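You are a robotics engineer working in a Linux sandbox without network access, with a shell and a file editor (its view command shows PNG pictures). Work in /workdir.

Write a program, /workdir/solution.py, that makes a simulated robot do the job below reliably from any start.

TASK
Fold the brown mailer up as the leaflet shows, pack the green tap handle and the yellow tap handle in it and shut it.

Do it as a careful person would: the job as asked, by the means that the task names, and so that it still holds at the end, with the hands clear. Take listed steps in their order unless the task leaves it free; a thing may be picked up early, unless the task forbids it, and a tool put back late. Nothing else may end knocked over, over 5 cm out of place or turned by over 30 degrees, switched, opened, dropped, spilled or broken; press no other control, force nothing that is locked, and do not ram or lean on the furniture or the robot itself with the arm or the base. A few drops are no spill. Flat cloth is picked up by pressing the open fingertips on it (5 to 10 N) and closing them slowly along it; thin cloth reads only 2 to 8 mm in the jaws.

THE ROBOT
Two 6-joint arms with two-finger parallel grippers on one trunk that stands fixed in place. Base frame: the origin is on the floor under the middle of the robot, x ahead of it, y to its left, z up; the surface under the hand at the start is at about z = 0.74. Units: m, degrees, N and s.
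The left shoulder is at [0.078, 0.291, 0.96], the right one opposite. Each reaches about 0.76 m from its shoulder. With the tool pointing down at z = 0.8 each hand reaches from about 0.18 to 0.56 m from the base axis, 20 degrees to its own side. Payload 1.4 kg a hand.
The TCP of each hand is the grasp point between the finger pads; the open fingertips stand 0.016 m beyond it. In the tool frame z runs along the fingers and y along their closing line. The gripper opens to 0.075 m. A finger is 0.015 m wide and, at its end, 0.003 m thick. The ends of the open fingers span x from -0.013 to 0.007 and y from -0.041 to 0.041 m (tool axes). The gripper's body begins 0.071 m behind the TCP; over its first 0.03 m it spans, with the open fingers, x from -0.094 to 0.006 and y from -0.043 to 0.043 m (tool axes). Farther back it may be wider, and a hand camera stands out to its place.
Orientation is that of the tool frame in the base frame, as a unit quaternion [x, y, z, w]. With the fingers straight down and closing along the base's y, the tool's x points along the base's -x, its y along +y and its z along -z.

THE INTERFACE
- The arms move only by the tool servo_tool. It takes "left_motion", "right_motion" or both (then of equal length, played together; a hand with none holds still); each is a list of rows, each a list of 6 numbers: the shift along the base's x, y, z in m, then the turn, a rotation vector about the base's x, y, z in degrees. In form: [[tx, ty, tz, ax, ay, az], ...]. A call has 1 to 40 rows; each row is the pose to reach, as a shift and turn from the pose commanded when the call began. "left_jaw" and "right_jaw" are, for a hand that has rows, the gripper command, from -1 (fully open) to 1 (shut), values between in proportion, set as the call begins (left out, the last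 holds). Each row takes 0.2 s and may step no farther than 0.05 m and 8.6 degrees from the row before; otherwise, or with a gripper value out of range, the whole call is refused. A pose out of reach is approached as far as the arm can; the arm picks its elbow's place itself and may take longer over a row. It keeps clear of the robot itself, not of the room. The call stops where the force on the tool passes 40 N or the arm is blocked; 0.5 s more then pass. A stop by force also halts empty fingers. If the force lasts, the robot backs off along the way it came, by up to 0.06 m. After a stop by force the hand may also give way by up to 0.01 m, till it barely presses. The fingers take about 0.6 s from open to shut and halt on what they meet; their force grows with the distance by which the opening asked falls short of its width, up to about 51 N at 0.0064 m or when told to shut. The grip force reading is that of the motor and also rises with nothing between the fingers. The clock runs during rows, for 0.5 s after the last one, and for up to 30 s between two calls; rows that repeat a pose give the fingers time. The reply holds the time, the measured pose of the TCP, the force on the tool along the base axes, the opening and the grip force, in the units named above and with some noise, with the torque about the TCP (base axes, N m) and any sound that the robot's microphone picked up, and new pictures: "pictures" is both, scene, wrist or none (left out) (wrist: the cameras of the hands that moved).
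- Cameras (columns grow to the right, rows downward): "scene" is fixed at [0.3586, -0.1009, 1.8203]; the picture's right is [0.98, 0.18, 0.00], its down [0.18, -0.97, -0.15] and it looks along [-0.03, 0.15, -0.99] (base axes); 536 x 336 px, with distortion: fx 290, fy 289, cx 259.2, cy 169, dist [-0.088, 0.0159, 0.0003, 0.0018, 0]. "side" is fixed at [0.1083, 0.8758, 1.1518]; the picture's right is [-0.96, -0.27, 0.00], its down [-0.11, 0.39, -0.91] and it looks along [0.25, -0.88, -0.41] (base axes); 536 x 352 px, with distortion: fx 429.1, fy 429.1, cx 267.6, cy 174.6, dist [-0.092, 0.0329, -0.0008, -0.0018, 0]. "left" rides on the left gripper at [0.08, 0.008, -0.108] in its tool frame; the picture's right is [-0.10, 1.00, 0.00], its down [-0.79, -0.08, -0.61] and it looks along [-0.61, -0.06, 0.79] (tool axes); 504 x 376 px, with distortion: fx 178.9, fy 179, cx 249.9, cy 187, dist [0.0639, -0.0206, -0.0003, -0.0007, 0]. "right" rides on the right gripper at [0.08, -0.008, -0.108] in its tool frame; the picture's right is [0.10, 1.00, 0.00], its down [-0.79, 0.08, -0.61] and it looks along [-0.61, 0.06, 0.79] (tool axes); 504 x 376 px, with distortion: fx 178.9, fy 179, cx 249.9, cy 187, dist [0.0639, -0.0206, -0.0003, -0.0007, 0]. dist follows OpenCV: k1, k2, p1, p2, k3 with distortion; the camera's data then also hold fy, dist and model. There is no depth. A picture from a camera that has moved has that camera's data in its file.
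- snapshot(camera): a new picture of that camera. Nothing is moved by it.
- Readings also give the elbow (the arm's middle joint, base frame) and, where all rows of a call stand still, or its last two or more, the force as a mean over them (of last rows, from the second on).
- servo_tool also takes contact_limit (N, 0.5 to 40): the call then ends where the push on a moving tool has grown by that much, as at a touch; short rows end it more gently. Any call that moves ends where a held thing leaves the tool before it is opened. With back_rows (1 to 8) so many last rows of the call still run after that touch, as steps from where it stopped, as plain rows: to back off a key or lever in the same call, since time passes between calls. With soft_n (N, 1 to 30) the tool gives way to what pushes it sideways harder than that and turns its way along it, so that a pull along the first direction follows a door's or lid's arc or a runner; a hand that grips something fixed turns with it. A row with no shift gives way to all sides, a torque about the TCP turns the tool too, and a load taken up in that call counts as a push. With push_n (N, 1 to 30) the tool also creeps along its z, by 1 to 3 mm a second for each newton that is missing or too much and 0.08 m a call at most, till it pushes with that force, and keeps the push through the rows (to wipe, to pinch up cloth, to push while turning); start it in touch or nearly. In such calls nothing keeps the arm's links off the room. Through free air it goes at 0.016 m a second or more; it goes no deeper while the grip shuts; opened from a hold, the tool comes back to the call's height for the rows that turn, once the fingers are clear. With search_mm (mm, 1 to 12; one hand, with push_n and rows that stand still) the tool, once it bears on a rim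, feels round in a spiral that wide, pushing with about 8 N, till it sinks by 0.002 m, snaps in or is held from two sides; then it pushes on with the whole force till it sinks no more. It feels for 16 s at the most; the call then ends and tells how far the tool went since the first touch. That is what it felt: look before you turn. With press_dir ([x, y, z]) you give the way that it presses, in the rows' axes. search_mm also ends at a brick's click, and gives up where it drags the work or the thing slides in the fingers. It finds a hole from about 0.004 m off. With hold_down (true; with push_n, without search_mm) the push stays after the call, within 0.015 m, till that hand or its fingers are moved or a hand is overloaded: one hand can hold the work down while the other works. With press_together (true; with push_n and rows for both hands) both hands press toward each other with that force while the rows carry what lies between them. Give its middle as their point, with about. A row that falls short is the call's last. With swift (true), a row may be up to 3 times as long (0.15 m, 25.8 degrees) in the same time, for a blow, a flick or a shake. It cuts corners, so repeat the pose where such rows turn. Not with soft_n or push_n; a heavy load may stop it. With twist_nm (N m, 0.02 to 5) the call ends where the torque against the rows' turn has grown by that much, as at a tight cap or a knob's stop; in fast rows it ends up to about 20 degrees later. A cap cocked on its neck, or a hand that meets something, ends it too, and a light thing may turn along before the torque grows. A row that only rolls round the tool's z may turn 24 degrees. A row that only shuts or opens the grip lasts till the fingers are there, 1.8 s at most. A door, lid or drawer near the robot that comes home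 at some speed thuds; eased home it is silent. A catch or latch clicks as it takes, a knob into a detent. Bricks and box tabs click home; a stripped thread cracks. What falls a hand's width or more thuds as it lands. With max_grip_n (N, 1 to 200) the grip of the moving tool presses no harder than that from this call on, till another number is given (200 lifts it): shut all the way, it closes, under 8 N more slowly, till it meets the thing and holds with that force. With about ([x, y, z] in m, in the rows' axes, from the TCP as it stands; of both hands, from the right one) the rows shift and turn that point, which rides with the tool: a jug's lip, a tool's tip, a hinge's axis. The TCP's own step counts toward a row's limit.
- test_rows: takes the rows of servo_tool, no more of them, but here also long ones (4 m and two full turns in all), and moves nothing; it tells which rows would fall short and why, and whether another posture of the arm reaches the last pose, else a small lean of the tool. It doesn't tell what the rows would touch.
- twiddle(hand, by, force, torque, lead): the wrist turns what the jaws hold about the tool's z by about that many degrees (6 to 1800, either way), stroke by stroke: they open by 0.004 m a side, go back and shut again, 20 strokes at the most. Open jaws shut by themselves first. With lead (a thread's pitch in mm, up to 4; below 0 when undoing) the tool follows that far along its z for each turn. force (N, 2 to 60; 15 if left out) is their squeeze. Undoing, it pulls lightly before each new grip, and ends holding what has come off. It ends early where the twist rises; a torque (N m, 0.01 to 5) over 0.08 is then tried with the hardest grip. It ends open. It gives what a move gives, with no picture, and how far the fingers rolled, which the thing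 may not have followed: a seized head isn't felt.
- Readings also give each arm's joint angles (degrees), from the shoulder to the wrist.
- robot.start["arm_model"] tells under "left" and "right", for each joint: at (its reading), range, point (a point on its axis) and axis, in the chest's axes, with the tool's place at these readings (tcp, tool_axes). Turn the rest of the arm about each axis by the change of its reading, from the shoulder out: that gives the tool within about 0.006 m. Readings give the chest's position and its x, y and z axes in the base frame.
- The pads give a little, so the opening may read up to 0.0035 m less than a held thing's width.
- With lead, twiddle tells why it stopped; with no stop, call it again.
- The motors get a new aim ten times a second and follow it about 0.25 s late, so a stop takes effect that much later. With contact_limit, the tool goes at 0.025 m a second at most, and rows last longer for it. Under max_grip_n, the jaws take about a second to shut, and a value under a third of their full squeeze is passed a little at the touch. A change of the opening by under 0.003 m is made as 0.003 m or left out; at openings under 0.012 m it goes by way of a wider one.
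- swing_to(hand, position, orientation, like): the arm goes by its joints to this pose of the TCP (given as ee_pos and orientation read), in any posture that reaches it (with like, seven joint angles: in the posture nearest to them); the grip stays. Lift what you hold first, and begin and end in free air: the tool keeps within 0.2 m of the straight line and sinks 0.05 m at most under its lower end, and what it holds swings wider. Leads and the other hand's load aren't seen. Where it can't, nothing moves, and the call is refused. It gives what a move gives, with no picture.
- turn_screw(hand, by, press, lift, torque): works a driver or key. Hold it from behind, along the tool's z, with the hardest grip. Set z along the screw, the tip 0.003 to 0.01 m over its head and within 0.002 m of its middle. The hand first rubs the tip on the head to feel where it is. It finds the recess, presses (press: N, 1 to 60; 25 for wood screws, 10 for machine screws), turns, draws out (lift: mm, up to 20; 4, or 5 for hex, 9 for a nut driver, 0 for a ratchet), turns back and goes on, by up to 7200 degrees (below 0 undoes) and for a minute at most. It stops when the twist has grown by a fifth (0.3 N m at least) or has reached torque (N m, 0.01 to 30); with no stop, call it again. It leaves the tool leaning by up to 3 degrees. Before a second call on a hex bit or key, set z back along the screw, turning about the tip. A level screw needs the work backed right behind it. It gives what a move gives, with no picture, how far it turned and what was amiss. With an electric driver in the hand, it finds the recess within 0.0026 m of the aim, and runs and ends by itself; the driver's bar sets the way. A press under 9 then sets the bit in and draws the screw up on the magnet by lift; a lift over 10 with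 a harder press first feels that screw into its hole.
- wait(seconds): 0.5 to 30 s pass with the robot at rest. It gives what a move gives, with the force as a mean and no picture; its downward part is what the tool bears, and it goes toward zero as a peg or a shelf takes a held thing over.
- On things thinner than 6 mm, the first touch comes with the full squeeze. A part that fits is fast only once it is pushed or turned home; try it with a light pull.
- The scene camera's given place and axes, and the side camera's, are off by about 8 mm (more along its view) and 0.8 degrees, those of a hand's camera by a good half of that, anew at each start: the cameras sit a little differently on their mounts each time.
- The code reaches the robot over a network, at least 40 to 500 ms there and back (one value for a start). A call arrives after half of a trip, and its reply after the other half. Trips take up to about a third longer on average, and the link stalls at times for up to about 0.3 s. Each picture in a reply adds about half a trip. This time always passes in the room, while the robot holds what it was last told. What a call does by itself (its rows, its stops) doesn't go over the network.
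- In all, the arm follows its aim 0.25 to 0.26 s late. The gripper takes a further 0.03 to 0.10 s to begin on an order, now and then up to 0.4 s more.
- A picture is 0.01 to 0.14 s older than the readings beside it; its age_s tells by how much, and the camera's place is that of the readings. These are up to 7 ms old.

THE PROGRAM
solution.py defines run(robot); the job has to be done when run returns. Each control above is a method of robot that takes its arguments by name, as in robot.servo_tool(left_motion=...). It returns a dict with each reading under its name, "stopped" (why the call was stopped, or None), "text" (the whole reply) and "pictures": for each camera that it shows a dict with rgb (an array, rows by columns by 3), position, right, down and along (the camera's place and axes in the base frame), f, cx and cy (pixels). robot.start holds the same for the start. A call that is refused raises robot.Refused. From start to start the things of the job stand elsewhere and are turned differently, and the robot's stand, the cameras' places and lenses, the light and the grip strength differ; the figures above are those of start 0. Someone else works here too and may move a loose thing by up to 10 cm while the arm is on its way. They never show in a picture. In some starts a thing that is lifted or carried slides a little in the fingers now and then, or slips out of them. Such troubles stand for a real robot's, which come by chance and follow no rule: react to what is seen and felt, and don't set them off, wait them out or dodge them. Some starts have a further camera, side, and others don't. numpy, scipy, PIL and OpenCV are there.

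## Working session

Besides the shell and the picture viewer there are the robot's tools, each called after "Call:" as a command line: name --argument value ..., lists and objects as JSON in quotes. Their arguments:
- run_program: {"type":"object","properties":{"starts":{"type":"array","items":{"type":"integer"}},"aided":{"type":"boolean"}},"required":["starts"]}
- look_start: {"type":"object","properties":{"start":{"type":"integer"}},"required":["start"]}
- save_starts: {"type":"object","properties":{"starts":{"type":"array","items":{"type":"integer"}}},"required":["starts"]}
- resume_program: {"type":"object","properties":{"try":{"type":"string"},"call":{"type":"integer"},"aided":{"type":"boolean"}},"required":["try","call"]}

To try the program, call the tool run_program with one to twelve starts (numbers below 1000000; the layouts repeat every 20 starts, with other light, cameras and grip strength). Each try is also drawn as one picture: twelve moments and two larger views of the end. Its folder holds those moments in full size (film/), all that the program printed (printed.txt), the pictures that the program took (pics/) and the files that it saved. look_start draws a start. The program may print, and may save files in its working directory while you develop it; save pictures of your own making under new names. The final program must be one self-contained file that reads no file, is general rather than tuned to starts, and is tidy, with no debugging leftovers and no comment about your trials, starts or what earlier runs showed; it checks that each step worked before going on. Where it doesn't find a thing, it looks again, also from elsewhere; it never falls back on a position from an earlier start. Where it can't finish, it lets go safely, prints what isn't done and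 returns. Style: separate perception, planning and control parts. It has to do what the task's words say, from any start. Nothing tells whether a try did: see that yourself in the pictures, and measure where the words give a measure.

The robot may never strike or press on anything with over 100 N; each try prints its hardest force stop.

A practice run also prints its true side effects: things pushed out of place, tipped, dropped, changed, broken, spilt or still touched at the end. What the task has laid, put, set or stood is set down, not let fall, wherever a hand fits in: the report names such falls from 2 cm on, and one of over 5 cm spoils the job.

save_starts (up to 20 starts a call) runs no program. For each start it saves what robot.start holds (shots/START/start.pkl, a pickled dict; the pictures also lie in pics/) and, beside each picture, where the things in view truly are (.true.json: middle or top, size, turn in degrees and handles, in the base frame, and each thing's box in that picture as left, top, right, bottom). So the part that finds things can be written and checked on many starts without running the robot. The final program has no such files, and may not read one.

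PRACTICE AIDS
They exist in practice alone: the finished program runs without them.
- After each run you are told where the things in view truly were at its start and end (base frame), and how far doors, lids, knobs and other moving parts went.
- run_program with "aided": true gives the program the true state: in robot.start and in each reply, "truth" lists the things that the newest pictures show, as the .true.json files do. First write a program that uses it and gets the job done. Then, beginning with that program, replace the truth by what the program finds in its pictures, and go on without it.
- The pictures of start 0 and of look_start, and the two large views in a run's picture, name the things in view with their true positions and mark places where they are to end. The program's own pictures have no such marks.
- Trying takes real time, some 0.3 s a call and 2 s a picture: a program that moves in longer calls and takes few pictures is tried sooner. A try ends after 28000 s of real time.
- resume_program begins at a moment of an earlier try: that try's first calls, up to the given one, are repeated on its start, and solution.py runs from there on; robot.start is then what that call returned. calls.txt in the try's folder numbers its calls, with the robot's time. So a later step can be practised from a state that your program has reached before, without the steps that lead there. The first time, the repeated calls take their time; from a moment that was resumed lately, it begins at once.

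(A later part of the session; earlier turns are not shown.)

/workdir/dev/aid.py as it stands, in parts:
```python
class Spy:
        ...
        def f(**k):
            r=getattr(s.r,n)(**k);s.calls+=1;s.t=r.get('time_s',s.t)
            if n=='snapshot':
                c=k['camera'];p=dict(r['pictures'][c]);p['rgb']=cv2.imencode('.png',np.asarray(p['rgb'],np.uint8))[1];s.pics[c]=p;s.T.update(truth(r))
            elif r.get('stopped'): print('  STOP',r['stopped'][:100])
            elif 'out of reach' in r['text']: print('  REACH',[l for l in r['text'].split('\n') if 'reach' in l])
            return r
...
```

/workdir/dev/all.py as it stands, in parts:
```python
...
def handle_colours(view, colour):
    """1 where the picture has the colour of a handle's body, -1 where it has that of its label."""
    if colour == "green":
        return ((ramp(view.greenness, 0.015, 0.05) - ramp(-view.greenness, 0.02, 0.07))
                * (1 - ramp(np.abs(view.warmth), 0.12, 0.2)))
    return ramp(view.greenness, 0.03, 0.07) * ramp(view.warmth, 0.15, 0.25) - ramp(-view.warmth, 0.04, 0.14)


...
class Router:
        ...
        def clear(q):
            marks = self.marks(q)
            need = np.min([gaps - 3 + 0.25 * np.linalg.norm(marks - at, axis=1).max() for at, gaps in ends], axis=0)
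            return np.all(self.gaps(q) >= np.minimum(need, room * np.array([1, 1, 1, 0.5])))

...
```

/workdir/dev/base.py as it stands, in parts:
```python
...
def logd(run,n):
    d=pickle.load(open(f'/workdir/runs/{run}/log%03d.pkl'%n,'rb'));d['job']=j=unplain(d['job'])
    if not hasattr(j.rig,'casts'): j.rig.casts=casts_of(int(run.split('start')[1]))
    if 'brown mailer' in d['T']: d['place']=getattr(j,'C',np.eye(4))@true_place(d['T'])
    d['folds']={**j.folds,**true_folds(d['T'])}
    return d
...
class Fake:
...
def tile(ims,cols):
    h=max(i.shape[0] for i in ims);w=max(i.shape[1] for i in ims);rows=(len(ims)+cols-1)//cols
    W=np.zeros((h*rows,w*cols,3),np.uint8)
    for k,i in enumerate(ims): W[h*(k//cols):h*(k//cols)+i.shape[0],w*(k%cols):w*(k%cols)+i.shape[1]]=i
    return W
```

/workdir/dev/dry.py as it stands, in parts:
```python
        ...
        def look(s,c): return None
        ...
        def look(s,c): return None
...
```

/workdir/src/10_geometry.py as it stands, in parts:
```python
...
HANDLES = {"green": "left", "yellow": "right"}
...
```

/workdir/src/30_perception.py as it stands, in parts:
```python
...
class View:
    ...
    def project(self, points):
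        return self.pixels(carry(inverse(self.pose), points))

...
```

```bash
cd /workdir/runs; for r in 090_start2{13,16,17,18,19,21,22,23,24,25}; do echo $r; sed -n '/== 8/,/== 10/p' $r/log.txt | grep -E 'raise_side|Try' | cut -c1-150 | sed 's/\[[^]]*\] d/d/' ; done; sed -n '/== 8/,/== 9/p' 090_start216/log.txt | cut -c1-150 | head -40
```

```text
090_start213
32 raise_side c503 d[0, 0, 0] e[-1.8, -1.5, -1.3] fit204  | Rfe~90/87
33 raise_side c521 d[-2, 1, 1] e[-1.7, -1.2, -1.2] fit211 Lt=8 Li=23 | Lt~24/8 Li~5/23 Rbe~83/86 Rfe~91/86 Rw~20/23
41 raise_side c617 d[-1, 6, 0] e[-0.6, -0.6, -0.6] fit267 Ri=3 | 
42 raise_side c633 d[-1, -1, 0] e[-0.5, -0.4, -0.0] fit269 Rt=23 | Rt~27/23 Ri~0/4
090_start216
32 raise_side c507 d[0, 0, 0] e[-2.5, -0.3, -0.1] fit206  | 
33 raise_side c525 d[-2, 1, 1] e[-2.3, -0.3, -0.1] fit205 Lt=7 Li=23 | Lt~26/7 Li~3/23
41 raise_side c632 d[0, 4, -1] e[-1.3, -0.8, -0.4] fit250 Ri=3 | 
42 raise_side c649 d[-1, -1, 0] e[-1.4, -0.6, 0.2] fit256 Rt=24 | 
090_start217
31 raise_side c483 d[-1, 0, 0] e[-2.2, -0.4, -0.1] fit217  | Rbe~85/89
32 raise_side c497 d[-1, 1, 1] e[-1.7, -0.8, -0.4] fit216 Lt=6 Li=20 | Lt~19/6 Li~8/20 Lw~4/0 Rbe~84/88
37 raise_side c583 d[-1, 7, -1] e[-0.9, -0.7, -0.3] fit259  | 
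38 raise_side c601 d[-1, 0, 0] e[-1.4, -1.0, 0.5] fit270 Rt=22 | 
090_start218
30 raise_side c469 d[0, 0, 0] e[-2.6, -0.4, 0.1] fit204  | 
31 raise_side c485 d[-2, 1, 1] e[-2.1, -0.4, -0.3] fit205 Lt=8 Li=18 | Lt~21/8 Li~3/18
37 raise_side c574 d[-2, 4, -1] e[-1.7, -0.9, -0.4] fit249 Ri=5 | 
38 raise_side c591 d[-1, 0, -1] e[-1.6, -0.2, 0.0] fit249 Rt=22 | 
090_start219
44 raise_side c591 d[0, 0, 0] e[-1.5, -0.4, -0.4] fit206  | Rfe~90/86
45 raise_side c609 d[-2, 1, 1] e[-1.3, -1.1, -0.4] fit206 Lt=6 Li=24 | Lt~25/6 Li~2/24 Rfe~90/86
Try 1 to roll the left wall in: a move ended early: stopped in row 10 (left hand): the force on the tool passed its limit at 40 N (the readings are fr
56 raise_side c789 d[-2, 8, 0] e[-1.1, -0.2, -0.6] fit283  | 
57 raise_side c804 d[0, -1, 0] e[-0.5, -0.5, -0.0] fit307 Rt=22 | 
090_start221
33 raise_side c511 d[0, 0, 0] e[-2.5, 0.6, -0.2] fit217  | 
34 raise_side c528 d[-1, 2, 0] e[-3.3, 0.4, 0.2] fit213 Lt=6 Li=19 | Lt~19/6 Li~3/19
39 raise_side c614 d[-2, 5, -1] e[-0.8, 0.7, -0.1] fit272 Ri=3 | 
40 raise_side c632 d[-1, 0, -1] e[-0.6, 1.6, 0.4] fit277 Rt=23 | 
090_start222
34 raise_side c517 d[0, 0, 0] e[-2.3, -2.0, -0.5] fit233  | 
35 raise_side c535 d[-1, 1, 1] e[-2.3, -2.4, -0.0] fit237 Lt=8 Li=22 | Lt~25/8 Li~2/22 Rfe~90/86
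41 raise_side c624 d[-1, 8, -1] e[-2.1, -1.5, -0.4] fit267 Ri=3 | 
42 raise_side c642 d[-1, -1, -1] e[-1.8, -1.2, 0.0] fit278 Rt=24 | 
090_start223
29 raise_side c449 d[0, 0, 0] e[-2.9, -0.3, -0.8] fit204  | Rbe~84/88 Rw~21/25
30 raise_side c467 d[-1, 1, 0] e[-3.1, -0.1, -0.4] fit207 Lt=21 Li=5 | Rfe~88/85 Rw~21/25
36 raise_side c557 d[0, 7, 0] e[-0.7, 0.3, -0.4] fit250  | 
37 raise_side c575 d[0, -1, 0] e[-0.6, -0.5, 0.5] fit270 Rt=23 | 
090_start224
30 raise_side c465 d[0, 0, 0] e[-2.6, -0.2, -0.2] fit201  | Rfe~89/84
31 raise_side c480 d[-1, 1, 1] e[-2.1, -0.1, -0.4] fit199 Lt=6 Li=19 | Lt~23/6 Li~2/19 Rfe~89/84 Rw~19/23
37 raise_side c570 d[-2, 5, 0] e[-1.1, 0.8, -0.5] fit249 Ri=5 | 
38 raise_side c588 d[0, -1, 0] e[-0.6, 1.0, -0.7] fit257 Rt=22 | Rt~26/22 Ri~2/6
090_start225
30 raise_side c465 d[0, 0, 0] e[-1.6, -1.4, -0.4] fit208  | 
31 raise_side c483 d[-2, 1, 1] e[-2.5, -1.2, -0.8] fit214 Lt=5 Li=25 | Lt~24/5 Li~3/25
37 raise_side c572 d[-1, 3, 0] e[-0.3, -0.3, -0.5] fit251 Ri=6 | 
38 raise_side c590 d[-1, 0, 0] e[-0.9, 0.3, 0.1] fit268 Rt=21 | Ri~2/7
== 8 roll the left wall in call 494 t 956
32 raise_side c507 [430.2, -8.1, 0.6] d[0, 0, 0] e[-2.5, -0.3, -0.1] fit206  | 
  pinch a side wall 2.3
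33 raise_side c525 [428.4, -7.0, 1.6] d[-2, 1, 1] e[-2.3, -0.3, -0.1] fit205 Lt=7 Li=23 | Lt~26/7 Li~3/23
34 roll_first_side c530 [430.4, -7.5, 2.2] d[2, -1, 1] e[-0.3, -0.8, 0.4] fit369 Lo=35 | Lt~25/7 Li~2/23
35 press_ears c543 [429.8, -7.4, 2.0] d[-1, 0, 0] e[-0.9, -0.6, 0.2] fit251 B=86 F=84 Rbe=94 Rfe=91 | Lt~26/7 Li~4/23 Rbe~88/94
36 press_ears c547 [429.2, -6.7, 1.6] d[-1, 1, 0] e[-1.5, 0.0, -0.2] fit252 F=88 | Lt~27/7 Li~5/23 Rbe~89/94
37 press_ears c551 [429.2, -7.2, 1.8] d[0, 0, 0] e[-1.5, -0.5, 0.0] fit253 B=88 F=85 Rbe=98 Rfe=96 | Lt~27/7 Li~5/23 Rbe~89/98 Rfe~89/96
38 press_ears c555 [429.1, -7.2, 1.8] d[0, 0, 0] e[-1.5, -0.5, 0.1] fit269 B=86 F=90 | Lt~26/7 Li~5/23 Rbe~90/98 Rfe~89/95
39 press_ears c559 [428.8, -7.0, 1.5] d[0, 0, 0] e[-1.9, -0.3, -0.3] fit255 B=89 F=88 | Lt~26/7 Li~6/23 Lw~4/0 Rbe~91/99 Rfe~89/97
  c564 l -5,109,63 m-2,1,-2 p0,-1,0 o0 box2,0,0 Lo=86
  c566 l -7,106,66 m1,-2,4 p0,-2,-1 o20 box2,0,0 Lo=90 Lt=10
  c568 l -9,102,61 m3,0,7 p0,-6,-10 o24 box1,-1,1 Lt=25 Li=33
  c570 l -13,93,46 m8,6,15 p0,-5,-13 o29 box1,-1,1 Lt=83 Li=39
  c572 l -16,97,33 m10,3,19 p0,-1,-13 o35 box1,-1,1 Lt=98 Li=44
  c574 l -12,95,47 m7,4,6 p0,0,-3 o34 box1,-1,1 Lo=84 Lt=82 Li=35
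  c576 l -11,90,51 m6,0,5 p0,0,-2 o48 box1,-1,1 Lo=79 Lt=76 Li=32
  c578 l -11,84,51 m5,-2,7 p0,0,-2 o55 box1,-1,1 Lo=82
  c580 l -11,83,44 m5,-2,7 p0,1,-3 o52 box1,-1,1 Lo=84 Lt=83 Li=35
  c582 l -11,85,40 m5,-2,5 p0,1,-3 o48 box1,-1,1 Lt=80 Li=48
  c584 l -10,88,32 m4,-3,6 p0,2,-2 o42 box1,-1,1 Lo=88 Lt=90
  c586 l -10,92,27 m4,-4,6 p0,2,-2 o38 box1,-1,1 Lt=98 Li=51
  c588 l -10,90,25 m3,1,-1 p0,0,0 o28 box1,-1,1 Li=57
  c590 l -8,93,25 m2,3,-3 p0,0,0 o20 box1,-2,0 Lt=86 Li=78
  c592 l -7,97,26 m0,3,2 p0,0,0 o9 box2,-4,0 Lt=67 Li=113 Rbe=107 Rfe=104
  c595 l -9,97,24 m2,0,2 p0,0,-14 o9 box2,-4,0 
  c598 l -9,97,24 m2,0,2 p0,0,-14 o9 box2,-4,0 
  c600 l -8,96,26 m-1,1,-2 p0,0,0 o9 box2,-4,0 
  c603 l -7,97,26 m0,3,2 p0,0,0 o9 box2,-4,0 
  c606 l -9,97,24 m2,0,3 p0,0,-14 o9 box2,-4,0 
  c609 l -9,97,19 m2,0,7 p0,0,-14 o9 box2,-4,0 Lt=80 Li=100
  c611 l -8,96,20 m-1,1,-1 p0,0,0 o9 box2,-4,0 
  c614 l -9,96,19 m0,1,1 p0,0,-10 o9 box2,-4,0 
== 9 roll the right wall in call 616 t 1118
```

```bash
cd /workdir/dev; cat t1.py; cat base.py; ls ../runs/090_start215/pics | sed -n '1,4p'; ls ../runs/090_start215/pics | grep -E '^0?55[5-9]|^0?56[0-3]' | grep png
```

```text
from base import *
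ims=[]
for n in map(int,sys.argv[2].split(',')):
    d=logd(sys.argv[1],n)
    for v in views_of(d):
        if v.name=='scene':
            c=v.project(d['place'][:3,3]).astype(int)
            im=np.uint8(np.clip(v.rgb[...,::-1],0,255)*(0.7+0.3*v.clear[...,None]))[c[1]-75:c[1]+50,c[0]-84:c[0]+84]
            ims.append(cv2.resize(im,None,fx=3,fy=3,interpolation=cv2.INTER_CUBIC))
        else: ims.append(np.uint8(np.clip(v.rgb[...,::-1],0,255)*(0.7+0.3*v.clear[...,None])))
cv2.imwrite('/workdir/v/s.png',tile(ims,3))
import pickle,glob,re,sys
for f_ in sorted(glob.glob('/workdir/src/[1-5]*.py'))+['/workdir/dev/lib.py']: exec(compile(open(f_).read(),f_,'exec'))
def load(st): return pickle.load(open(f'/workdir/shots/{st}/start.pkl','rb'))
class Aided(Job): pass
class Traced(Rig): pass
def logged(run,n):
    d=pickle.load(open(glob.glob(f'/workdir/runs/{run:03d}_*')[0]+'/log%03d.pkl'%n,'rb'));d['job']=j=unplain(d['job'])
    if 'brown mailer' in d['T']: d['place']=getattr(j,'C',np.eye(4))@true_place(d['T'])
    d['folds']={**j.folds,**true_folds(d['T'])}
    return d
def logd(run,n):
    d=pickle.load(open(f'/workdir/runs/{run}/log%03d.pkl'%n,'rb'));d['job']=j=unplain(d['job'])
    if not hasattr(j.rig,'casts'): j.rig.casts=casts_of(int(run.split('start')[1]))
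    if 'brown mailer' in d['T']: d['place']=getattr(j,'C',np.eye(4))@true_place(d['T'])
    d['folds']={**j.folds,**true_folds(d['T'])}
    return d
@lru_cache
def casts_of(st): return {c:colour_cast(p['rgb']) for c,p in load(st)['pictures'].items()}
class Fake:
    def __init__(s,pics): s.pics=pics
    def snapshot(s,camera):
        p=dict(s.pics[camera]);p['rgb']=cv2.imdecode(p['rgb'],1);return {'pictures':{camera:p}}
def views_of(d):
    j=d['job'];j.rig.robot=Fake(d['pics']);return [j.rig.look(c) for c in ('scene',*HANDS)]
def tile(ims,cols):
    h=max(i.shape[0] for i in ims);w=max(i.shape[1] for i in ims);rows=(len(ims)+cols-1)//cols
    W=np.zeros((h*rows,w*cols,3),np.uint8)
    for k,i in enumerate(ims): W[h*(k//cols):h*(k//cols)+i.shape[0],w*(k%cols):w*(k%cols)+i.shape[1]]=i
    return W
000_left.json
000_left.png
000_right.json
000_right.png
555_scene.png
556_left.png
557_right.png
558_scene.png
559_left.png
560_right.png
```

```bash
cd /workdir/runs/090_start215; ls pics | grep png | wc -l; ls pics | grep png | tail -3; sed -n '553,566p' calls.txt | cut -c1-150; grep -c snapshot calls.txt
```

```text
279
901_scene.png
902_left.png
903_right.png
553 959.6 s servo_tool
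554 960.9 s servo_tool
555 962.3 s servo_tool
556 966.7 s servo_tool
557 966.7 s snapshot
558 968.1 s servo_tool
559 968.2 s snapshot
560 970.0 s servo_tool
561 970.1 s snapshot
562 971.5 s servo_tool
563 971.5 s snapshot
564 972.9 s servo_tool
565 973.0 s snapshot
566 974.8 s servo_tool
275
```

```bash
cd /workdir/dev; cat > pc.py <<'E'
import sys,glob,cv2,numpy as np
def pics(run):
    d='/workdir/runs/'+run
    calls=[int(l.split()[0]) for l in open(d+'/calls.txt') if 'snapshot' in l]
    fs=sorted((f for f in glob.glob(d+'/pics/*.png') if not f.split('/')[-1].startswith('000')),key=lambda f:int(f.split('/')[-1].split('_')[0]))
    return dict(zip(calls[len(calls)-len(fs):],fs))
if __name__=='__main__':
    ims=[]
    for a in sys.argv[1:]:
        run,cs=a.split(':');P=pics(run)
        for c in cs.split(','):
            im=cv2.imread(P[int(c)]);im=cv2.resize(im,(504,376));cv2.putText(im,run[-3:]+' '+c,(5,20),0,.6,(0,0,255),2);ims.append(im)
    cols=3;rows=(len(ims)+2)//3;W=np.zeros((376*rows,504*cols,3),np.uint8)
    for k,i in enumerate(ims): W[376*(k//3):376*(k//3+1),504*(k%3):504*(k%3+1)]=i
    cv2.imwrite('/workdir/v/s.png',W)
E
python3 pc.py 090_start215:557,559,561 090_start216:564,566,568
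```

```text
(no output)
```

View /workdir/v/s.png

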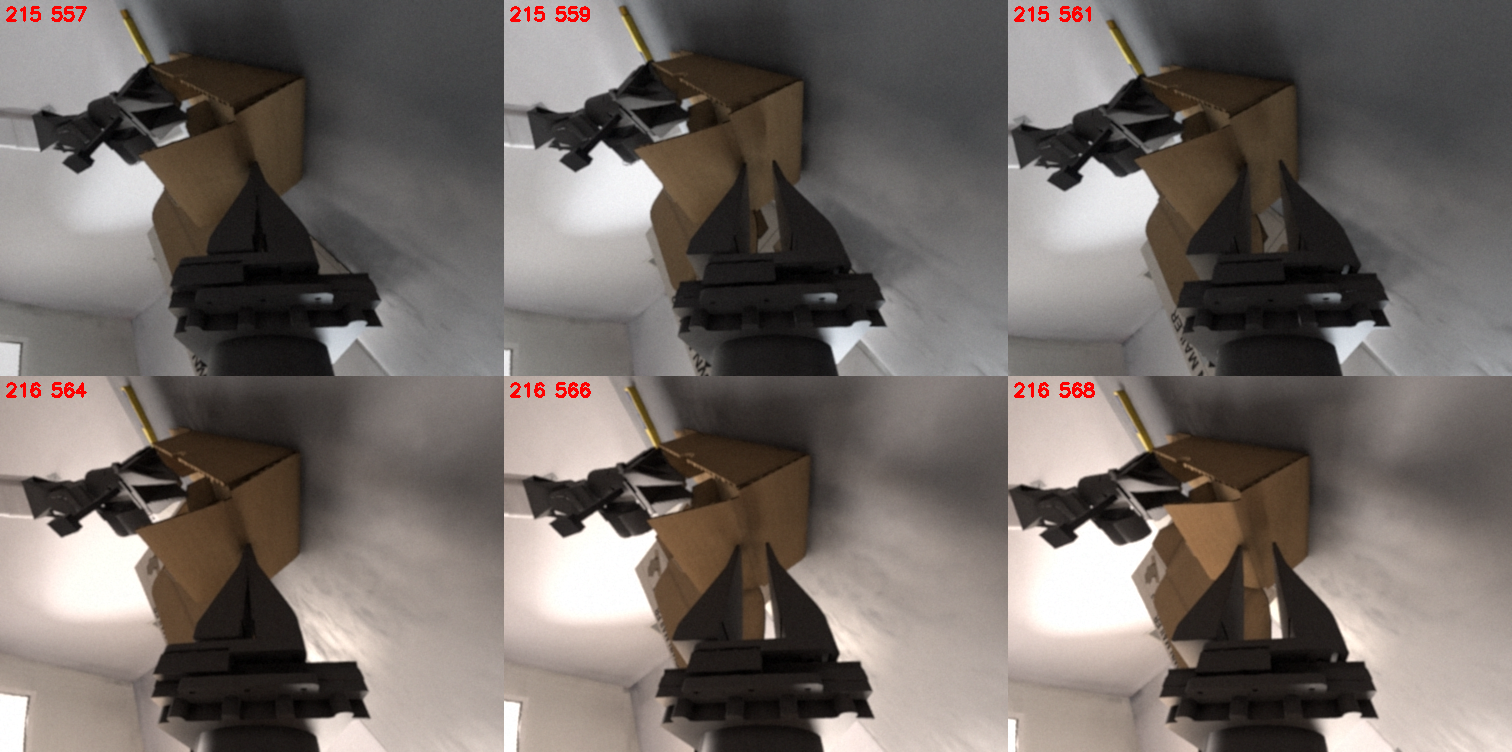

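```bash
cd /workdir/runs; sed -n '/== 1 /,/== 2/p;/== 10/,$p' 090_start219/log.txt | cut -c1-190; grep -A3 'Try 1 to roll' 090_start219/log.txt | cut -c1-300; cat ../dev/x4.py
```

```text
== 1 lay the handles aside call 50 t 85
2 green [481.0, 134.0, 78.0] off [-0.7, -1.2, -0.4]
3 green [484.0, 136.0, 76.0] off [1.6, 0.5, -1.7]
  pinch the green handle 35.6
  regauge green 15.1 true [14.2 -1.1] o 35.6
  regauge green 15.1 true [14.8  0.9] o 35.6
  regauge green 14.5 true [14.4  1.3] o 35.6
  regauge green 13.9 true [14.2  1.9] o 35.6
4 green [401.0, 414.0, 0.0] off [-0.8, 0.9, 0.1]
5 yellow [449.0, -399.0, 96.0] off [-12.7, -4.6, -1.7]
6 yellow [455.0, -397.0, 98.0] off [-5.9, -3.0, -0.4]
  pinch the yellow handle 0.0
Try 1 to lay the handles aside: the right fingers did not get hold of the yellow handle.
  at ['park_handles:1972', 'move_handle:1946', 'pick:1930', 'pinch:2473', 'pinch:1835']
  state 
8 take_stock c97 [263.5, -105.9, -12.0] d[0, 0, 0] e[-0.2, -0.2, 0.1] fit150  | Lfe~-6/-0
9 yellow [439.0, -406.0, -81.0] off [-14.7, 70.3, -179.2]
10 yellow [449.0, -478.0, 96.0] off [-4.8, -2.1, -1.7]
11 yellow [450.0, -476.0, 98.0] off [-4.0, -0.5, -0.4]
  pinch the yellow handle 35.4
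  regauge yellow 12.0 true [9.9 6.9] o 35.4
  regauge yellow 11.7 true [17.8  1.3] o 35.4
  regauge yellow 11.7 true [18.1  1.9] o 35.4
  regauge yellow 11.7 true [17.4  1.6] o 35.4
12 yellow [327.0, -416.0, 0.0] off [-76.0, -1.6, -179.9]
Try 2 to lay the handles aside: the yellow handle is not where it was to be laid.
  at ['park_handles:1975']
  state 
14 take_stock c131 [263.4, -105.8, -12.1] d[0, 0, 0] e[-0.3, -0.2, 0.0] fit148  | Lfe~-6/-0
15 yellow [400.0, -409.0, -178.0] off [-3.0, 4.4, 2.6]
16 yellow [397.0, -416.0, 179.0] off [-6.0, -1.6, -1.2]
  pinch the yellow handle 35.4
  regauge yellow 9.0 true [16.  2.] o 35.4
  regauge yellow 9.5 true [15.8  1.2] o 35.4
  regauge yellow 9.5 true [14.6  1.4] o 35.4
  regauge yellow 9.5 true [15.3  1. ] o 35.4
17 yellow [399.0, -414.0, -180.0] off [-6.5, -1.1, 0.1]
== 2 square the blank up call 157 t 238
== 10 pack the handles call 857 t 1443
58 pack_handles c860 [427.9, -69.2, 8.1] d[3, -3, 0] e[0.1, -0.3, -0.8] fit292  | 
59 green [403.0, 409.0, 4.0] off [1.5, -4.4, 3.8]
60 green [403.0, 409.0, 4.0] off [1.5, -4.4, 3.8]
61 green [401.0, 416.0, 0.0] off [-0.8, 2.4, 0.1]
  pinch the green handle 35.4
  regauge green 8.6 true [8.4 1.8] o 35.4
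  regauge green 5.3 true [6.6 0.7] o 35.4
  regauge green 6.2 true [ 7.5 -0.6] o 35.4
  regauge green 5.9 true [ 8.2 -1. ] o 35.4
62 green [446.0, -71.0, -81.0] off [1.4, -6.2, 0.8]
63 pack_handles c893 [427.4, -69.8, 8.1] d[0, -1, 0] e[-0.4, -0.9, -0.8] fit260  | Rw~18/22
64 pack_handles c897 [427.7, -69.8, 8.2] d[0, 0, 0] e[-0.1, -0.9, -0.7] fit349  | 
65 yellow [401.0, -417.0, -179.0] off [-4.2, -4.1, 1.3]
66 yellow [395.0, -417.0, 179.0] off [-10.2, -4.1, -1.2]
67 yellow [329.0, -416.0, 0.0] off [-76.5, -3.4, -179.9]
68 yellow [328.0, -415.0, 1.0] off [-77.2, -1.9, -178.7]
  pinch the yellow handle 36.7
  regauge yellow 10.9 true [63.9  0.4] o 36.7
  regauge yellow 10.6 true [56.9  4.3] o 36.7
  regauge yellow 10.6 true [57.2 -0.8] o 36.7
  regauge yellow 9.8 true [57.6 -0.7] o 36.7
69 yellow [429.0, -178.0, 100.0] off [0.4, -42.8, 0.1]
70 pack_handles c933 [427.8, -69.6, 8.4] d[0, 0, 0] e[0.0, -0.7, -0.5] fit303 Rt=88 Ri=92 | Rt~83/88 Ri~97/92
Try 1 to pack the handles: the yellow handle is not in the box.
  at ['pack_handles:1986']
  state B=89 F=89 lid=-35 tuck=-1 Lt=83 Rbe=89 Ro=90 Rt=88 Ri=92 Rw=22
72 take_stock c945 [428.0, -69.4, 8.1] d[0, 0, 0] e[0.2, -0.5, -0.8] fit335  | Rt~83/88 Ri~97/92
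73 pack_handles c948 [428.0, -69.3, 8.1] d[0, 0, 0] e[0.2, -0.4, -0.8] fit335  | Rt~83/88 Ri~97/92
74 green [446.0, -67.0, -81.0] off [1.4, -2.5, 0.8]
75 pack_handles c952 [428.0, -69.3, 8.2] d[0, 0, 0] e[0.2, -0.4, -0.7] fit336  | Rt~83/88 Ri~97/92
76 yellow [439.0, -100.0, 111.0] off [10.8, 34.8, 11.3]
77 yellow [442.0, -128.0, 108.0] off [13.1, 7.0, 7.6]
78 yellow [411.0, -115.0, 90.0] off [-17.7, 19.7, -9.9]
79 yellow [437.0, -111.0, 109.0] off [8.6, 23.8, 8.8]
80 yellow [412.0, -120.0, 90.0] off [-16.2, 14.4, -9.9]
81 yellow [429.0, -115.0, 100.0] off [0.4, 20.2, 0.1]
  STOP stopped in row 4 (right hand): the force on the tool passed its limit at 40 N (the readings are from
Try 2 to pack the handles: a move ended early: stopped in row 4 (right hand): the force on the tool passed its limit at 40 N (the readings are from after the stop); the commanded pose is now
  at ['pack_handles:1983', 'move_handle:1946', 'pick:1927', 'move:2433', 'move:1610', 'play:1651']
  state B=89 F=90 lid=-35 Lfe=89 Lo=90 Lt=83 Li=96 Rbe=89 Rfe=89 Ro=90 Rt=88 Ri=92 Rw=22
83 take_stock c980 [428.1, -69.4, 8.2] d[0, 0, 0] e[0.3, -0.4, -0.7] fit335  | Rt~83/88 Ri~97/92
84 pack_handles c983 [428.0, -69.4, 8.1] d[0, 0, 0] e[0.2, -0.5, -0.8] fit336  | Rt~83/88 Ri~97/92
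85 green [446.0, -67.0, -81.0] off [1.4, -2.5, 0.8]
86 pack_handles c987 [428.1, -69.3, 8.2] d[0, 0, 0] e[0.3, -0.4, -0.7] fit336  | Rt~83/88 Ri~97/92
87 yellow [438.0, -98.0, 110.0] off [9.3, 36.8, 10.1]
88 yellow [442.0, -127.0, 108.0] off [13.1, 7.8, 7.6]
89 yellow [418.0, -114.0, 96.0] off [-10.8, 21.4, -3.7]
90 yellow [434.0, -116.0, 105.0] off [4.9, 19.4, 5.1]
  pinch the yellow handle 36.5
  regauge yellow -2.2 true [24.9 -1.6] o 36.2
  regauge yellow -2.9 true [24.   1.8] o 36.2
  regauge yellow -3.7 true [24.1 -0.8] o 36.2
  regauge yellow -3.6 true [24.6 -0.4] o 36.2
91 yellow [413.0, -78.0, 94.0] off [-8.2, 15.5, -5.2]
92 pack_handles c1021 [427.5, -196.7, 9.7] d[-1, -127, 2] e[-11.0, 54.2, -0.2] fit49  | Rt~83/87
Try 3 to pack the handles: the pictures do not show the mailer as it should be.
  at ['pack_handles:1984', 'survey:1789', 'measure:2456']
  state B=89 F=89 lid=-35 tuck=-1 Lbe=89 Lfe=89 Lo=90 Lt=83 Li=96 Rt=87 Rw=22
94 take_stock c1030 [428.0, -193.9, 8.9] d[0, -125, 1] e[-10.4, 57.0, -1.0] fit-5  | lid~-31/-35 tuck~5/-1 Lw~110/0 Rt~83/87 Rw~25/22
Try 4 to pack the handles: the pictures do not show the mailer as it should be.
  at ['take_stock:1794', 'survey:1789', 'measure:2456']
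  state B=89 F=89 lid=-35 tuck=-1 Lbe=89 Lfe=89 Lo=90 Lt=83 Li=96 Rt=87 Rw=22
TROUBLE 10 pack the handles
Try 1 to roll the left wall in: a move ended early: stopped in row 10 (left hand): the force on the tool passed its limit at 40 N (the readings are from after the stop); the commanded pose is now the measured one.
  at ['roll_first_side:2222', 'roll_side:2195', 'go:1710', 'move:2433', 'move:1610', 'play:1651']
  state B=93 F=92 Lbe=93 Lfe=89 Lo=75 Lt=9 Li=30 Rbe=123 Rfe=132 Rw=22
51 take_stock c705 [429.4, -66.0, 8.0] d[11, -52, 3] e[0.6, -1.1, 0.1] fit351 tuck=-1 Lbe=88 Lo=51 Li=25 Rbe=88 Rfe=89 | Lt~11/7 Li~21/25

def exp(s):
    spy=s.rig.robot;flap=SIDE_FLAP;flap.flick_lean=(8,-18,0)
    for worker in ("left",):
        holder=OTHER[worker];s.look_out(worker);s.hold(holder,"floor's side");s.survey(worker)
        def nail(): return carry(s.local(worker,True),(5,JAW_SPAN/2,TIP_Z))-[0,flap.edge,0]
        def st():
            spy.T={};spy.snapshot(camera=worker);F=true_folds(spy.T);n=nail()
            P=place_of(inverse(s.place)@s.C@true_place(spy.T)).round(1) if 'brown mailer' in spy.T else np.zeros(3)
            a=[F.get(worker+' '+n,np.nan) for n in('outer','top','inner')]
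            t=panel_poses(dict(zip(('left outer','left top','left inner'),a)))['left inner'];r=carry(inverse(t),n+[0,flap.edge,0])
            return f"[{n[1]:.0f} {n[2]:.0f}] {a[0]:.0f}/{a[1]:.0f}/{a[2]:.0f} r{r[1]-flap.edge:.1f},{r[2]:.1f} b{P[1]};"
        s.approach(worker,flap.nail(20,40),JAW_SPAN)
        s.go(worker,[flap.nail(8,12)],free=True);s.rig.settle(worker)
        s.go(worker,[flap.nail(8,-2),flap.nail(8,-2,(0,0,-2))],speed=3);z=nail()[2];out=[]
        bite=[flap.nail(-4,z,(0,-3,-4)),flap.nail(-3,z,(0,-12,-6))]
        arc=[Step(placed(leaning(lean,-18),(flap.flick_x,flap.edge+62*cos(a)-65,z+62*sin(a)),JAW_SPAN/2,5),(0,-force*cos(way),-force*sin(way))) for a,force,way,lean in between(KEYS,4)]
        s.go(worker,bite,speed=3);out.append(st())
        for j in range(0,len(arc),2):
            s.go(worker,arc[j:j+2],speed=3);out.append(st())
        _,b,zz=nail();s.go(worker,[flap.nail(b+3,zz+2),flap.nail(10,zz+8)],speed=8)
        print('X',worker[0],*out,'rest',st())
        s.look_out(worker)
KEYS=[(3,11,4,8),(20,11,18,-2),(40,10,34,-10),(60,8,48,-12),(80,6,58,-12)]
Aided.exp=exp;Job.exp=exp;STEPS[8:]=[('exp',exp)];TRIES=1;RESUME=('082_start117',8)
```

```bash
cd /workdir; cat src/30_perception.py src/32_finding.py
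```

```text
# ======================================================================================
# Perception
# ======================================================================================

def ramp(values, low, high):
    return np.clip((values - low) / (high - low), 0, 1)


def colour_cast(rgb):
    """The tint of what is grey in a picture that shows more of the table than of the card."""
    rgb = np.asarray(rgb, np.float32) + 2
    grey = rgb.mean(axis=2, keepdims=True)
    tint = (rgb / grey)[((grey > 45) & (grey < 235))[..., 0]]
    warmth = tint[:, 0] - tint[:, 2]
    cast = np.median(tint[warmth <= np.median(warmth)], axis=0)
    for spread in (0.08, 0.05):
        cast = np.median(tint[np.abs(tint - cast).max(axis=1) < spread], axis=0)
    return cast


def camera_pose(picture):
    return pose(axes(picture["along"], picture["right"]), np.array(picture["position"]) * 1000)


class View:
    """One picture, with its lens and the pose (camera to base frame) at which it is taken to be."""

    def __init__(self, name, picture, cast):
        self.name = name
        self.rgb = (np.asarray(picture["rgb"], np.float32) + 2) / cast
        self.focal = np.array([picture["f"], picture.get("fy", picture["f"])])
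        self.centre = np.array([picture["cx"], picture["cy"]])
        self.dist = np.array(picture.get("dist", np.zeros(5)), float)
        self.pose = self.given = camera_pose(picture)
        self.grey = self.rgb.mean(axis=2)
        self.red_over_blue = self.rgb[..., 0] - self.rgb[..., 2]
        red, green, blue = np.moveaxis(cv2.GaussianBlur(self.rgb, (0, 0), 0.7), 2, 0)
        self.warmth = (red - blue) / (red + blue + 10)
        self.greenness = (2 * green - red - blue) / (2 * green + red + blue + 20)
        self.clear = np.ones(self.grey.shape, np.uint8)
        self.joints = None
        self.opening = None

    def pixels(self, local):
        """Pixels of points given in the camera's frame."""
        xy = local[..., :2] / np.maximum(local[..., 2:], 1.0)
        x, y = xy[..., 0], xy[..., 1]
        r2 = np.minimum(x * x + y * y, 3.5)
        k1, k2, p1, p2, k3 = self.dist
        bent = xy * (1 + r2 * (k1 + r2 * (k2 + r2 * k3)))[..., None]
        bent += np.stack([2 * p1 * x * y + p2 * (r2 + 2 * x * x), p1 * (r2 + 2 * y * y) + 2 * p2 * x * y], -1)
        return bent * self.focal + self.centre

    def project(self, points):
        return self.pixels(carry(inverse(self.pose), points))

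    def read(self, image, points):
        """An image's values where these points show; 0 for those that don't."""
        local = carry(inverse(self.pose), points)
        pixels = self.pixels(local).astype(np.float32).reshape(len(points), -1, 2)
        values = cv2.remap((image * self.clear).astype(np.float32), pixels, None, cv2.INTER_LINEAR)
        return values.reshape(local.shape[:-1]) * (local[..., 2] > 30)

    def hide(self, parts, margin=3):
        """Leaves out of account what these convex parts cover."""
        for part in parts:
            local = carry(inverse(self.pose), part)
            local = local[local[:, 2] > 30]
            if len(local) > 2:
                hull = cv2.convexHull(np.int32(np.round(self.pixels(local))))
                cv2.fillConvexPoly(self.clear, hull, 0)
                cv2.polylines(self.clear, [hull], True, 0, 2 * margin)

    @cached_property
    def slopes(self):
        """The gradients of the card's colour and of the grey, as shares of the brightness thereabouts."""
        bright = cv2.GaussianBlur(self.grey, (0, 0), 1.5) + 15
        return np.dstack([np.gradient(cv2.GaussianBlur(image, (0, 0), 0.7), axis=axis) / bright
                          for image in (self.red_over_blue, self.grey) for axis in (1, 0)])

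    @property
    def card(self):
        """1 where the picture has the card's colour, -1 where it has not."""
        return 2 * ramp(self.warmth, 0.1, 0.24) - 1


def sample(image, pixels):
    return map_coordinates(image, [pixels[..., 1], pixels[..., 0]], order=1, cval=np.nan)


def strongest(response, offsets):
    """Offset, to a fraction of a step, and height of the peak in each row."""
    response = np.nan_to_num(response)
    rows = np.arange(len(response))
    k = response[:, 1:-1].argmax(axis=1) + 1
    a, b, c = response[rows, k - 1], response[rows, k], response[rows, k + 1]
    shift = np.clip(0.5 * (a - c) / np.minimum(a - 2 * b + c, -1e-9), -1, 1)
    return offsets[k] + shift * (offsets[1] - offsets[0]), b, k


def image_normals(view, local, along, outward):
    """Pixels of edge points given in the camera's frame, and the edges' outward normals there."""
    uv = view.pixels(local)
    normals = unit((view.pixels(local + along) - uv)[:, ::-1] * [1, -1])
    return uv, normals * np.sign(((view.pixels(local + outward) - uv) * normals).sum(axis=1))[:, None]


def blank_outline(spacing=4.0):
    """Points on the top face's outline of the flat blank, with outward normals; slits are left out."""
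    points, normals = [], []
    for _, _, _, outline in PANELS.values():
        corners = np.array([c[:2] for c in outline], float)
        turn = np.sign(cv2.contourArea(corners.astype(np.float32), oriented=True))
        for a, b, (_, _, cut) in zip(corners, np.roll(corners, -1, axis=0), outline):
            length = np.linalg.norm(b - a)
            if cut and length > 5:
                count = max(1, int(length / spacing))
                points += [a + (b - a) * (k + 0.5) / count for k in range(count)]
                normals += [turn * np.array([b[1] - a[1], a[0] - b[0]]) / length] * count
    points, normals = np.array(points), np.array(normals)
    free = panel_at(points + 4.5 * normals) < 0
    return np.c_[points[free], np.full(free.sum(), CARD)], np.c_[normals[free], np.zeros(free.sum())]


def panel_map():
    """The panels' numbers in the flat blank at a pixel a mm, its origin at MAP_ORIGIN; -1 off the blank."""
    numbers = np.full((2 * MAP_ORIGIN, 2 * MAP_ORIGIN), -1, np.int16)
    for number, (_, _, _, outline) in enumerate(PANELS.values()):
        cv2.fillPoly(numbers, [np.int32(np.round([np.add(c[:2], MAP_ORIGIN) for c in outline]))], number)
    return numbers


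def panel_at(points):
    ij = np.clip(points[..., :2] + MAP_ORIGIN + 0.5, 0, 2 * MAP_ORIGIN - 1).astype(int)
    return PANEL_MAP[ij[..., 1], ij[..., 0]]


MAP_ORIGIN = 320
PANEL_MAP = panel_map()
OUTLINE, OUTLINE_NORMALS = blank_outline()


def find_outline(view, blank_to_camera, reach):
    """Where the card's colour ends near each point of the flat blank's outline: points, pixels, normals."""
    local, turn = carry(blank_to_camera, OUTLINE), blank_to_camera[:3, :3].T
    uv, normals = image_normals(view, local, np.cross(OUTLINE_NORMALS, [0, 0, 1]) @ turn, OUTLINE_NORMALS @ turn)
    offsets = np.arange(-reach - 4, reach + 4.01, 0.5)
    line = uv[:, None] + normals[:, None] * offsets[:, None]
    warmth, grey = sample(view.red_over_blue, line), sample(view.grey, line)
    fall = -gaussian_filter1d(np.nan_to_num(warmth), 2, axis=1, order=1)[:, 7:-7]
    offset, strength, k = strongest(fall, offsets[7:-7])
    rows = np.arange(len(uv))
    inside, outside = grey[rows, k], grey[rows, k + 14]
    good = (strength > 0.016 * inside) & (outside > 0.55 * inside) & np.isfinite(grey).all(axis=1) & (local[:, 2] > 30)
    good &= sample(view.clear.astype(np.float32), uv + normals * offset[:, None]) > 0.9
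    if view.joints is not None:
        good &= uv[:, 1] < view.centre[1] + 70
    return OUTLINE[good], (uv + normals * offset[:, None])[good], normals[good]


SIGHT_PIVOT = np.array([0, 0, 150.0])
ARM_NOISE = np.array([0.25, 0.25, 0.25, 0.8, 0.8, 0.8])


def pose_error(t):
    """A small move in a camera's frame, as a turn about and a shift of a point near the fingertips."""
    return np.r_[rotation_vector(t), carry(t, SIGHT_PIVOT) - SIGHT_PIVOT]


def align_blank(view, blank_to_camera, reaches=(14, 8, 4, 2, 2)):
    """The flat blank's pose in a camera's frame, from a guess; its weight, and how many edge points fit."""
    x = np.zeros(6)

    def moved(x):
        return pose(None, x[3:]) @ turn_about(SIGHT_PIVOT, x[:3]) @ blank_to_camera

    for reach in reaches:
        points, pixels, normals = find_outline(view, moved(x), reach)
        fit = least_squares(lambda x: np.r_[((view.pixels(carry(moved(x), points)) - pixels) * normals).sum(axis=1),
                                            x[:3] / 12, x[3:] / 33], x, loss="cauchy", f_scale=reach / 6)
        x = fit.x
    covariance = np.linalg.inv(fit.jac.T @ fit.jac + 1e-4 * np.eye(6)) + np.diag(ARM_NOISE ** 2)
    return moved(x), np.linalg.inv(np.linalg.cholesky(covariance)), int((np.abs(fit.fun[:-6]) < 0.8).sum())


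FINGER_EDGES = (((7, 2.6, 13), (7, 4.85, 0), (0, 1, 0)), ((7, 4.8, 0), (7, 6.3, -9), (0, 1, 0)),
                ((7, 7.5, -13), (7, 19.6, -42), (0, 1, 0)), ((-6.8, 0.3, 15.8), (-30.6, 0.3, -17.4), (0, -1, 0)))


def finger_edges(opening):
    """Points, directions and outward normals of the fingers' outlines as the hand's camera sees them."""
    points, along, outward = [], [], []
    for s in (1, -1):
        flip = np.array([1, s, 1])
        for a, b, out in FINGER_EDGES:
            a, b = ((np.array(p) + [0, opening / 2, 0]) * flip for p in (a, b))
            for share in np.linspace(0.05, 0.95, 8):
                points.append(a + (b - a) * share)
                along.append(unit(b - a))
                outward.append(np.array(out) * flip)
    return np.array(points), np.array(along), np.array(outward, float)


def find_fingers(views, mount):
    """How far a hand's camera sits from its given place, from the outline of the fingers in its pictures."""
    view = views[0]
    bright = np.log(np.max([v.rgb.max(axis=2) for v in views], axis=0) + 10)
    points, along, outward = finger_edges(np.median([v.opening for v in views]))
    shift = np.zeros(3)
    for reach in (12, 8, 4, 2):
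        to_camera = inverse(pose(None, shift) @ mount)
        turn = to_camera[:3, :3].T
        uv, normals = image_normals(view, carry(to_camera, points), along @ turn, outward @ turn)
        offsets = np.arange(-reach - 3, reach + 3.01, 0.5)
        profile = np.exp(sample(bright, uv[:, None] + normals[:, None] * offsets[:, None]))
        offset, _, _ = strongest(gaussian_filter1d(profile, 2, axis=1, order=1)[:, 5:-5], offsets[5:-5])
        pixels = uv + normals * offset[:, None]
        fit = least_squares(lambda x: np.r_[((view.pixels(carry(inverse(pose(None, x) @ mount), points)) - pixels)
                                             * normals).sum(axis=1), x / 10], shift, loss="cauchy", f_scale=reach / 5)
        shift = fit.x
    return shift


def spread_out(places, points):
    """A thing's points for many places (x, y, yaw) of it on the table."""
    c, s = cos(places[:, 2:]), sin(places[:, 2:])
    x, y, z = points.T
    return np.stack(np.broadcast_arrays(places[:, :1] + c * x - s * y, places[:, 1:2] + s * x + c * y, TABLE_Z + z), -1)


def match(patterns, guess, spans, steps):
    """The place (x, y, yaw) on the table at which a thing's patterns score best, and that score.

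    A pattern is a view, an image of it, points of the thing and their weights.
    """
    def score(places):
        return sum(view.read(image, spread_out(places, points)) @ weights for view, image, points, weights in patterns)

    best, spans, steps = (np.array(a, float) for a in (guess, spans, steps))
    while True:
        ticks = [np.arange(-n, n + 1) * step for n, step in zip(np.round(spans / steps), steps)]
        grid = best + np.stack(np.meshgrid(*ticks), axis=-1).reshape(-1, 3)
        scores = np.concatenate([score(part) for part in np.array_split(grid, len(grid) // 500 + 1)])
        best = grid[scores.argmax()]
        if steps[0] < 0.8:
            return best, scores.max()
        spans, steps = 1.5 * steps, steps / 2


def contrast(inside, outside):
    """Points and weights that score 1 where an image is 1 at the first points and -1 at the others."""
    return np.vstack([inside, outside]), np.r_[np.full(len(inside), 0.5 / len(inside)),
                                               np.full(len(outside), -0.5 / len(outside))]


def find_blank(view, guess, spans):
    """The flat blank's place, roughly, and how well it fits there."""
    points = contrast((OUTLINE - 10 * OUTLINE_NORMALS)[::3], (OUTLINE + 10 * OUTLINE_NORMALS)[::3])
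    place, score = match([(view, view.card, *points)], guess, spans, (16, 16, 6))
    return planar(*place), score


def find_leaflet(view):
    """The leaflet's place, from its pale brown against the table's grey, and how well it fits there."""
    def rim(inset):
        half, up = LEAFLET_WIDTH / 2 - inset, np.linspace(inset, LEAFLET_LENGTH - 60, 12)
        return on_leaflet(np.vstack([lattice([inset], np.linspace(-half, half, 24)), lattice(up, [-half, half])]))

    brown = 2 * ramp(view.warmth, 0.025, 0.07) - 1
    points = contrast(np.vstack([rim(5), rim(15), rim(60)]), np.vstack([rim(-5), rim(-15)]))
    place, score = match([(view, brown, *points)], (680, 0, 0), (210, 320, 20), (14, 20, 5))
    return planar(*place), score


def handle_colours(view, colour):
    """1 where the picture has the colour of a handle's body, -1 where it has that of its label."""
    if colour == "green":
        return ((ramp(view.greenness, 0.015, 0.05) - ramp(-view.greenness, 0.02, 0.07))
                * (1 - ramp(np.abs(view.warmth), 0.12, 0.2)))
    return ramp(view.greenness, 0.03, 0.07) * ramp(view.warmth, 0.15, 0.25) - ramp(-view.warmth, 0.04, 0.14)


def handle_pattern():
    points = lattice(np.arange(-59.5, 74, 3.0), np.arange(-16.5, 17, 3.0))
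    points = at_height(points[np.abs(points[:, 1]) < np.interp(points[:, 0], *HANDLE_PROFILE.T)], HANDLE_TOP)
    label = (np.abs(points[:, 0] - 35) < 34) & (np.abs(points[:, 1]) < 14)
    return contrast(points[~label], points[label])


HANDLE_PATTERN = handle_pattern()
TABLE_GRID = at_height(lattice(np.arange(150, 800, 6.0), np.arange(-720, 640, 6.0)), TABLE_Z + HANDLE_TOP)


def find_handle(view, colour, near=None, within=160.0):
    """A handle's place, anywhere or near a point, and how well it fits there."""
    image = handle_colours(view, colour)
    grid = TABLE_GRID if near is None else TABLE_GRID[np.linalg.norm(TABLE_GRID - near, axis=1) < within]
    labels = grid[view.read(image, grid) < -0.4]
    crowd = cKDTree(labels).query_ball_point(labels, 22, return_length=True)
    found = [((0, 0, 0), 0.0)]
    while len(labels) and len(found) < 6:
        middle = labels[crowd.argmax()]
        points, weights = HANDLE_PATTERN
        place, score = match([(view, image, points - [35, 0, 0], weights)], (*middle[:2], 0), (18, 18, 180), (6, 6, 10))
        found.append((place, score))
        others = np.linalg.norm(labels - middle, axis=1) > 45
        labels, crowd = labels[others], crowd[others]
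    place, score = max(found, key=lambda item: item[1])
    return planar(*place) @ pose(None, (-35, 0, 0)), score
```

```bash
cd /workdir/runs; sed -n '/== 8/,/Try 1/p' 090_start219/log.txt | cut -c1-130 | tail -28; grep -n -i "handle" ../src/10_geometry.py
```

```text
46 roll_first_side c614 [419.0, -13.2, 4.9] d[1, 0, 0] e[0.2, -0.4, -0.1] fit375 Lo=36 | Lt~24/6 Li~1/24
47 press_ears c627 [418.9, -13.7, 4.9] d[0, 0, 0] e[0.1, -1.8, -0.0] fit277 B=81 F=86 Rbe=90 | Lt~25/6 Li~2/24
48 press_ears c631 [419.0, -13.6, 4.8] d[0, 0, 0] e[0.2, -1.7, -0.1] fit278 B=85 Rbe=92 Rfe=88 | Lt~26/6 Li~3/24 Rbe~88/92
49 press_ears c635 [418.6, -13.8, 4.9] d[0, 0, 0] e[0.8, -1.0, -0.0] fit270 B=87 | Lt~26/6 Li~4/24 Rbe~89/93
  c640 l -6,109,62 m-1,1,-1 p0,-1,0 o0 box-1,2,0 Lbe=89 Lo=88
  c642 l -7,110,63 m2,-6,8 p0,-2,-1 o20 box-1,1,0 Lo=90 Lt=8
  c644 l -14,109,57 m10,-6,11 p1,-6,-10 o24  Lbe=93 Lfe=93 Lt=16 Rfe=92
  c646 l -18,101,54 m13,0,7 p0,-5,-13 o29 box-3,-12,2 F=90 Rbe=109 Rfe=112
  c648 l -18,103,54 m13,-2,-1 p0,-1,-13 o35 box-3,-14,2 Rbe=111 Rfe=115
  c650 l -16,103,54 m11,-4,-2 p0,0,-3 o37 box-2,-15,1 Lt=10 Rfe=116
  c652 l 0,102,57 m-4,-12,-1 p0,0,-2 o48 box-2,-22,0 B=92 F=93 Lt=13 Rbe=120 Rfe=127
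  c654 l 1,101,62 m-5,-20,-4 p0,0,-2 o54 box1,-26,-1 Lt=17 Rfe=132
  c656 l 1,101,65 m-5,-20,-14 p0,1,-3 o50 box1,-26,-1 
  c658 l 1,100,67 m-6,-17,-23 p0,1,-3 o47 box1,-26,-1 
  c660 l 1,98,68 m-6,-14,-30 p0,2,-2 o42 box1,-26,-1 Lt=16
  c662 l 1,97,68 m-7,-10,-36 p0,2,-2 o38 box1,-26,-1 Lt=14
  c664 l 1,91,68 m-8,-1,-43 p0,0,0 o27 box1,-26,-1 Lt=10
  c666 l 2,89,68 m-9,6,-45 p0,0,0 o19 box1,-26,-1 
  c668 l 3,81,68 m-11,19,-40 p0,0,0 o0 box1,-26,-1 Lt=5
  c671 l 2,80,68 m1,1,0 p0,0,-14 o0 box1,-26,-1 
  c674 l 2,80,68 m1,1,0 p0,0,-14 o0 box1,-26,-1 
  c676 l 3,79,71 m-1,1,-3 p0,0,0 o0 box1,-26,-1 
  c679 l 3,85,68 m-11,14,-40 p0,0,0 o0 box1,-27,-1 Lo=86 Lt=8
  c682 l 2,86,68 m2,-1,0 p0,0,-14 o0 box1,-27,-1 
  c685 l 2,86,68 m2,-1,0 p0,0,-14 o0 box1,-27,-1 
  c687 l 3,89,70 m-1,-3,-2 p0,0,0 o0 box1,-27,-1 Lo=80 Li=28
  STOP stopped in row 10 (left hand): the force on the tool passed its limit at 40 N (the readings are from
Try 1 to roll the left wall in: a move ended early: stopped in row 10 (left hand): the force on the tool passed its limit at 40 N 
194:# A tap handle. Its frame: origin on the table under its middle, x toward the paddle's end.
198:HANDLES = {"green": "left", "yellow": "right"}
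199:HANDLE_TOP, HANDLE_WIDTH = 18.0, 35.0
200:HANDLE_PROFILE = np.array([(-75, 8), (-61, 8), (-60, 9.5), (-29, 9.8), (-1, 17), (68, 19), (75, 14)])
201:HANDLE_OUTLINE = np.vstack([HANDLE_PROFILE, HANDLE_PROFILE[::-1] * [1, -1]])
202:HANDLE_POINTS = np.vstack([at_height(fill(HANDLE_OUTLINE, 8.0), z) for z in (0, HANDLE_TOP)])
```

```bash
cd /workdir/dev; cat > h1.py <<'E'
from base import *
ims=[]
for a in sys.argv[1:]:
  run,ns=a.split(':')
  for n in map(int,ns.split(',')):
    d=logd(run,n);j=d['job'];j.rig.robot=Fake(d['pics']);c=d['colour'];h=HANDLES[c]
    v=j.look(h if h in d['pics'] else 'scene')
    im=np.uint8(np.clip(v.rgb[...,::-1],0,255)*(0.7+0.3*v.clear[...,None]))
    p=v.project(j.handles[c][:3,3]).astype(int);p=np.clip(p,(126,94),(378,282))
    col=handle_colours(v,c);m=np.uint8(np.dstack([np.clip(-col,0,1),np.clip(col,0,1),np.clip(col,0,1)])*255*v.clear[...,None])
    for i in(im,m): ims.append(cv2.resize(i[p[1]-94:p[1]+94,p[0]-126:p[0]+126],None,fx=1.5,fy=1.5,interpolation=cv2.INTER_CUBIC))
cv2.imwrite('/workdir/v/s.png',tile(ims,4))
E
python3 h1.py 090_start219:5,6,12,65,66,67
```

```text
(no output)
```

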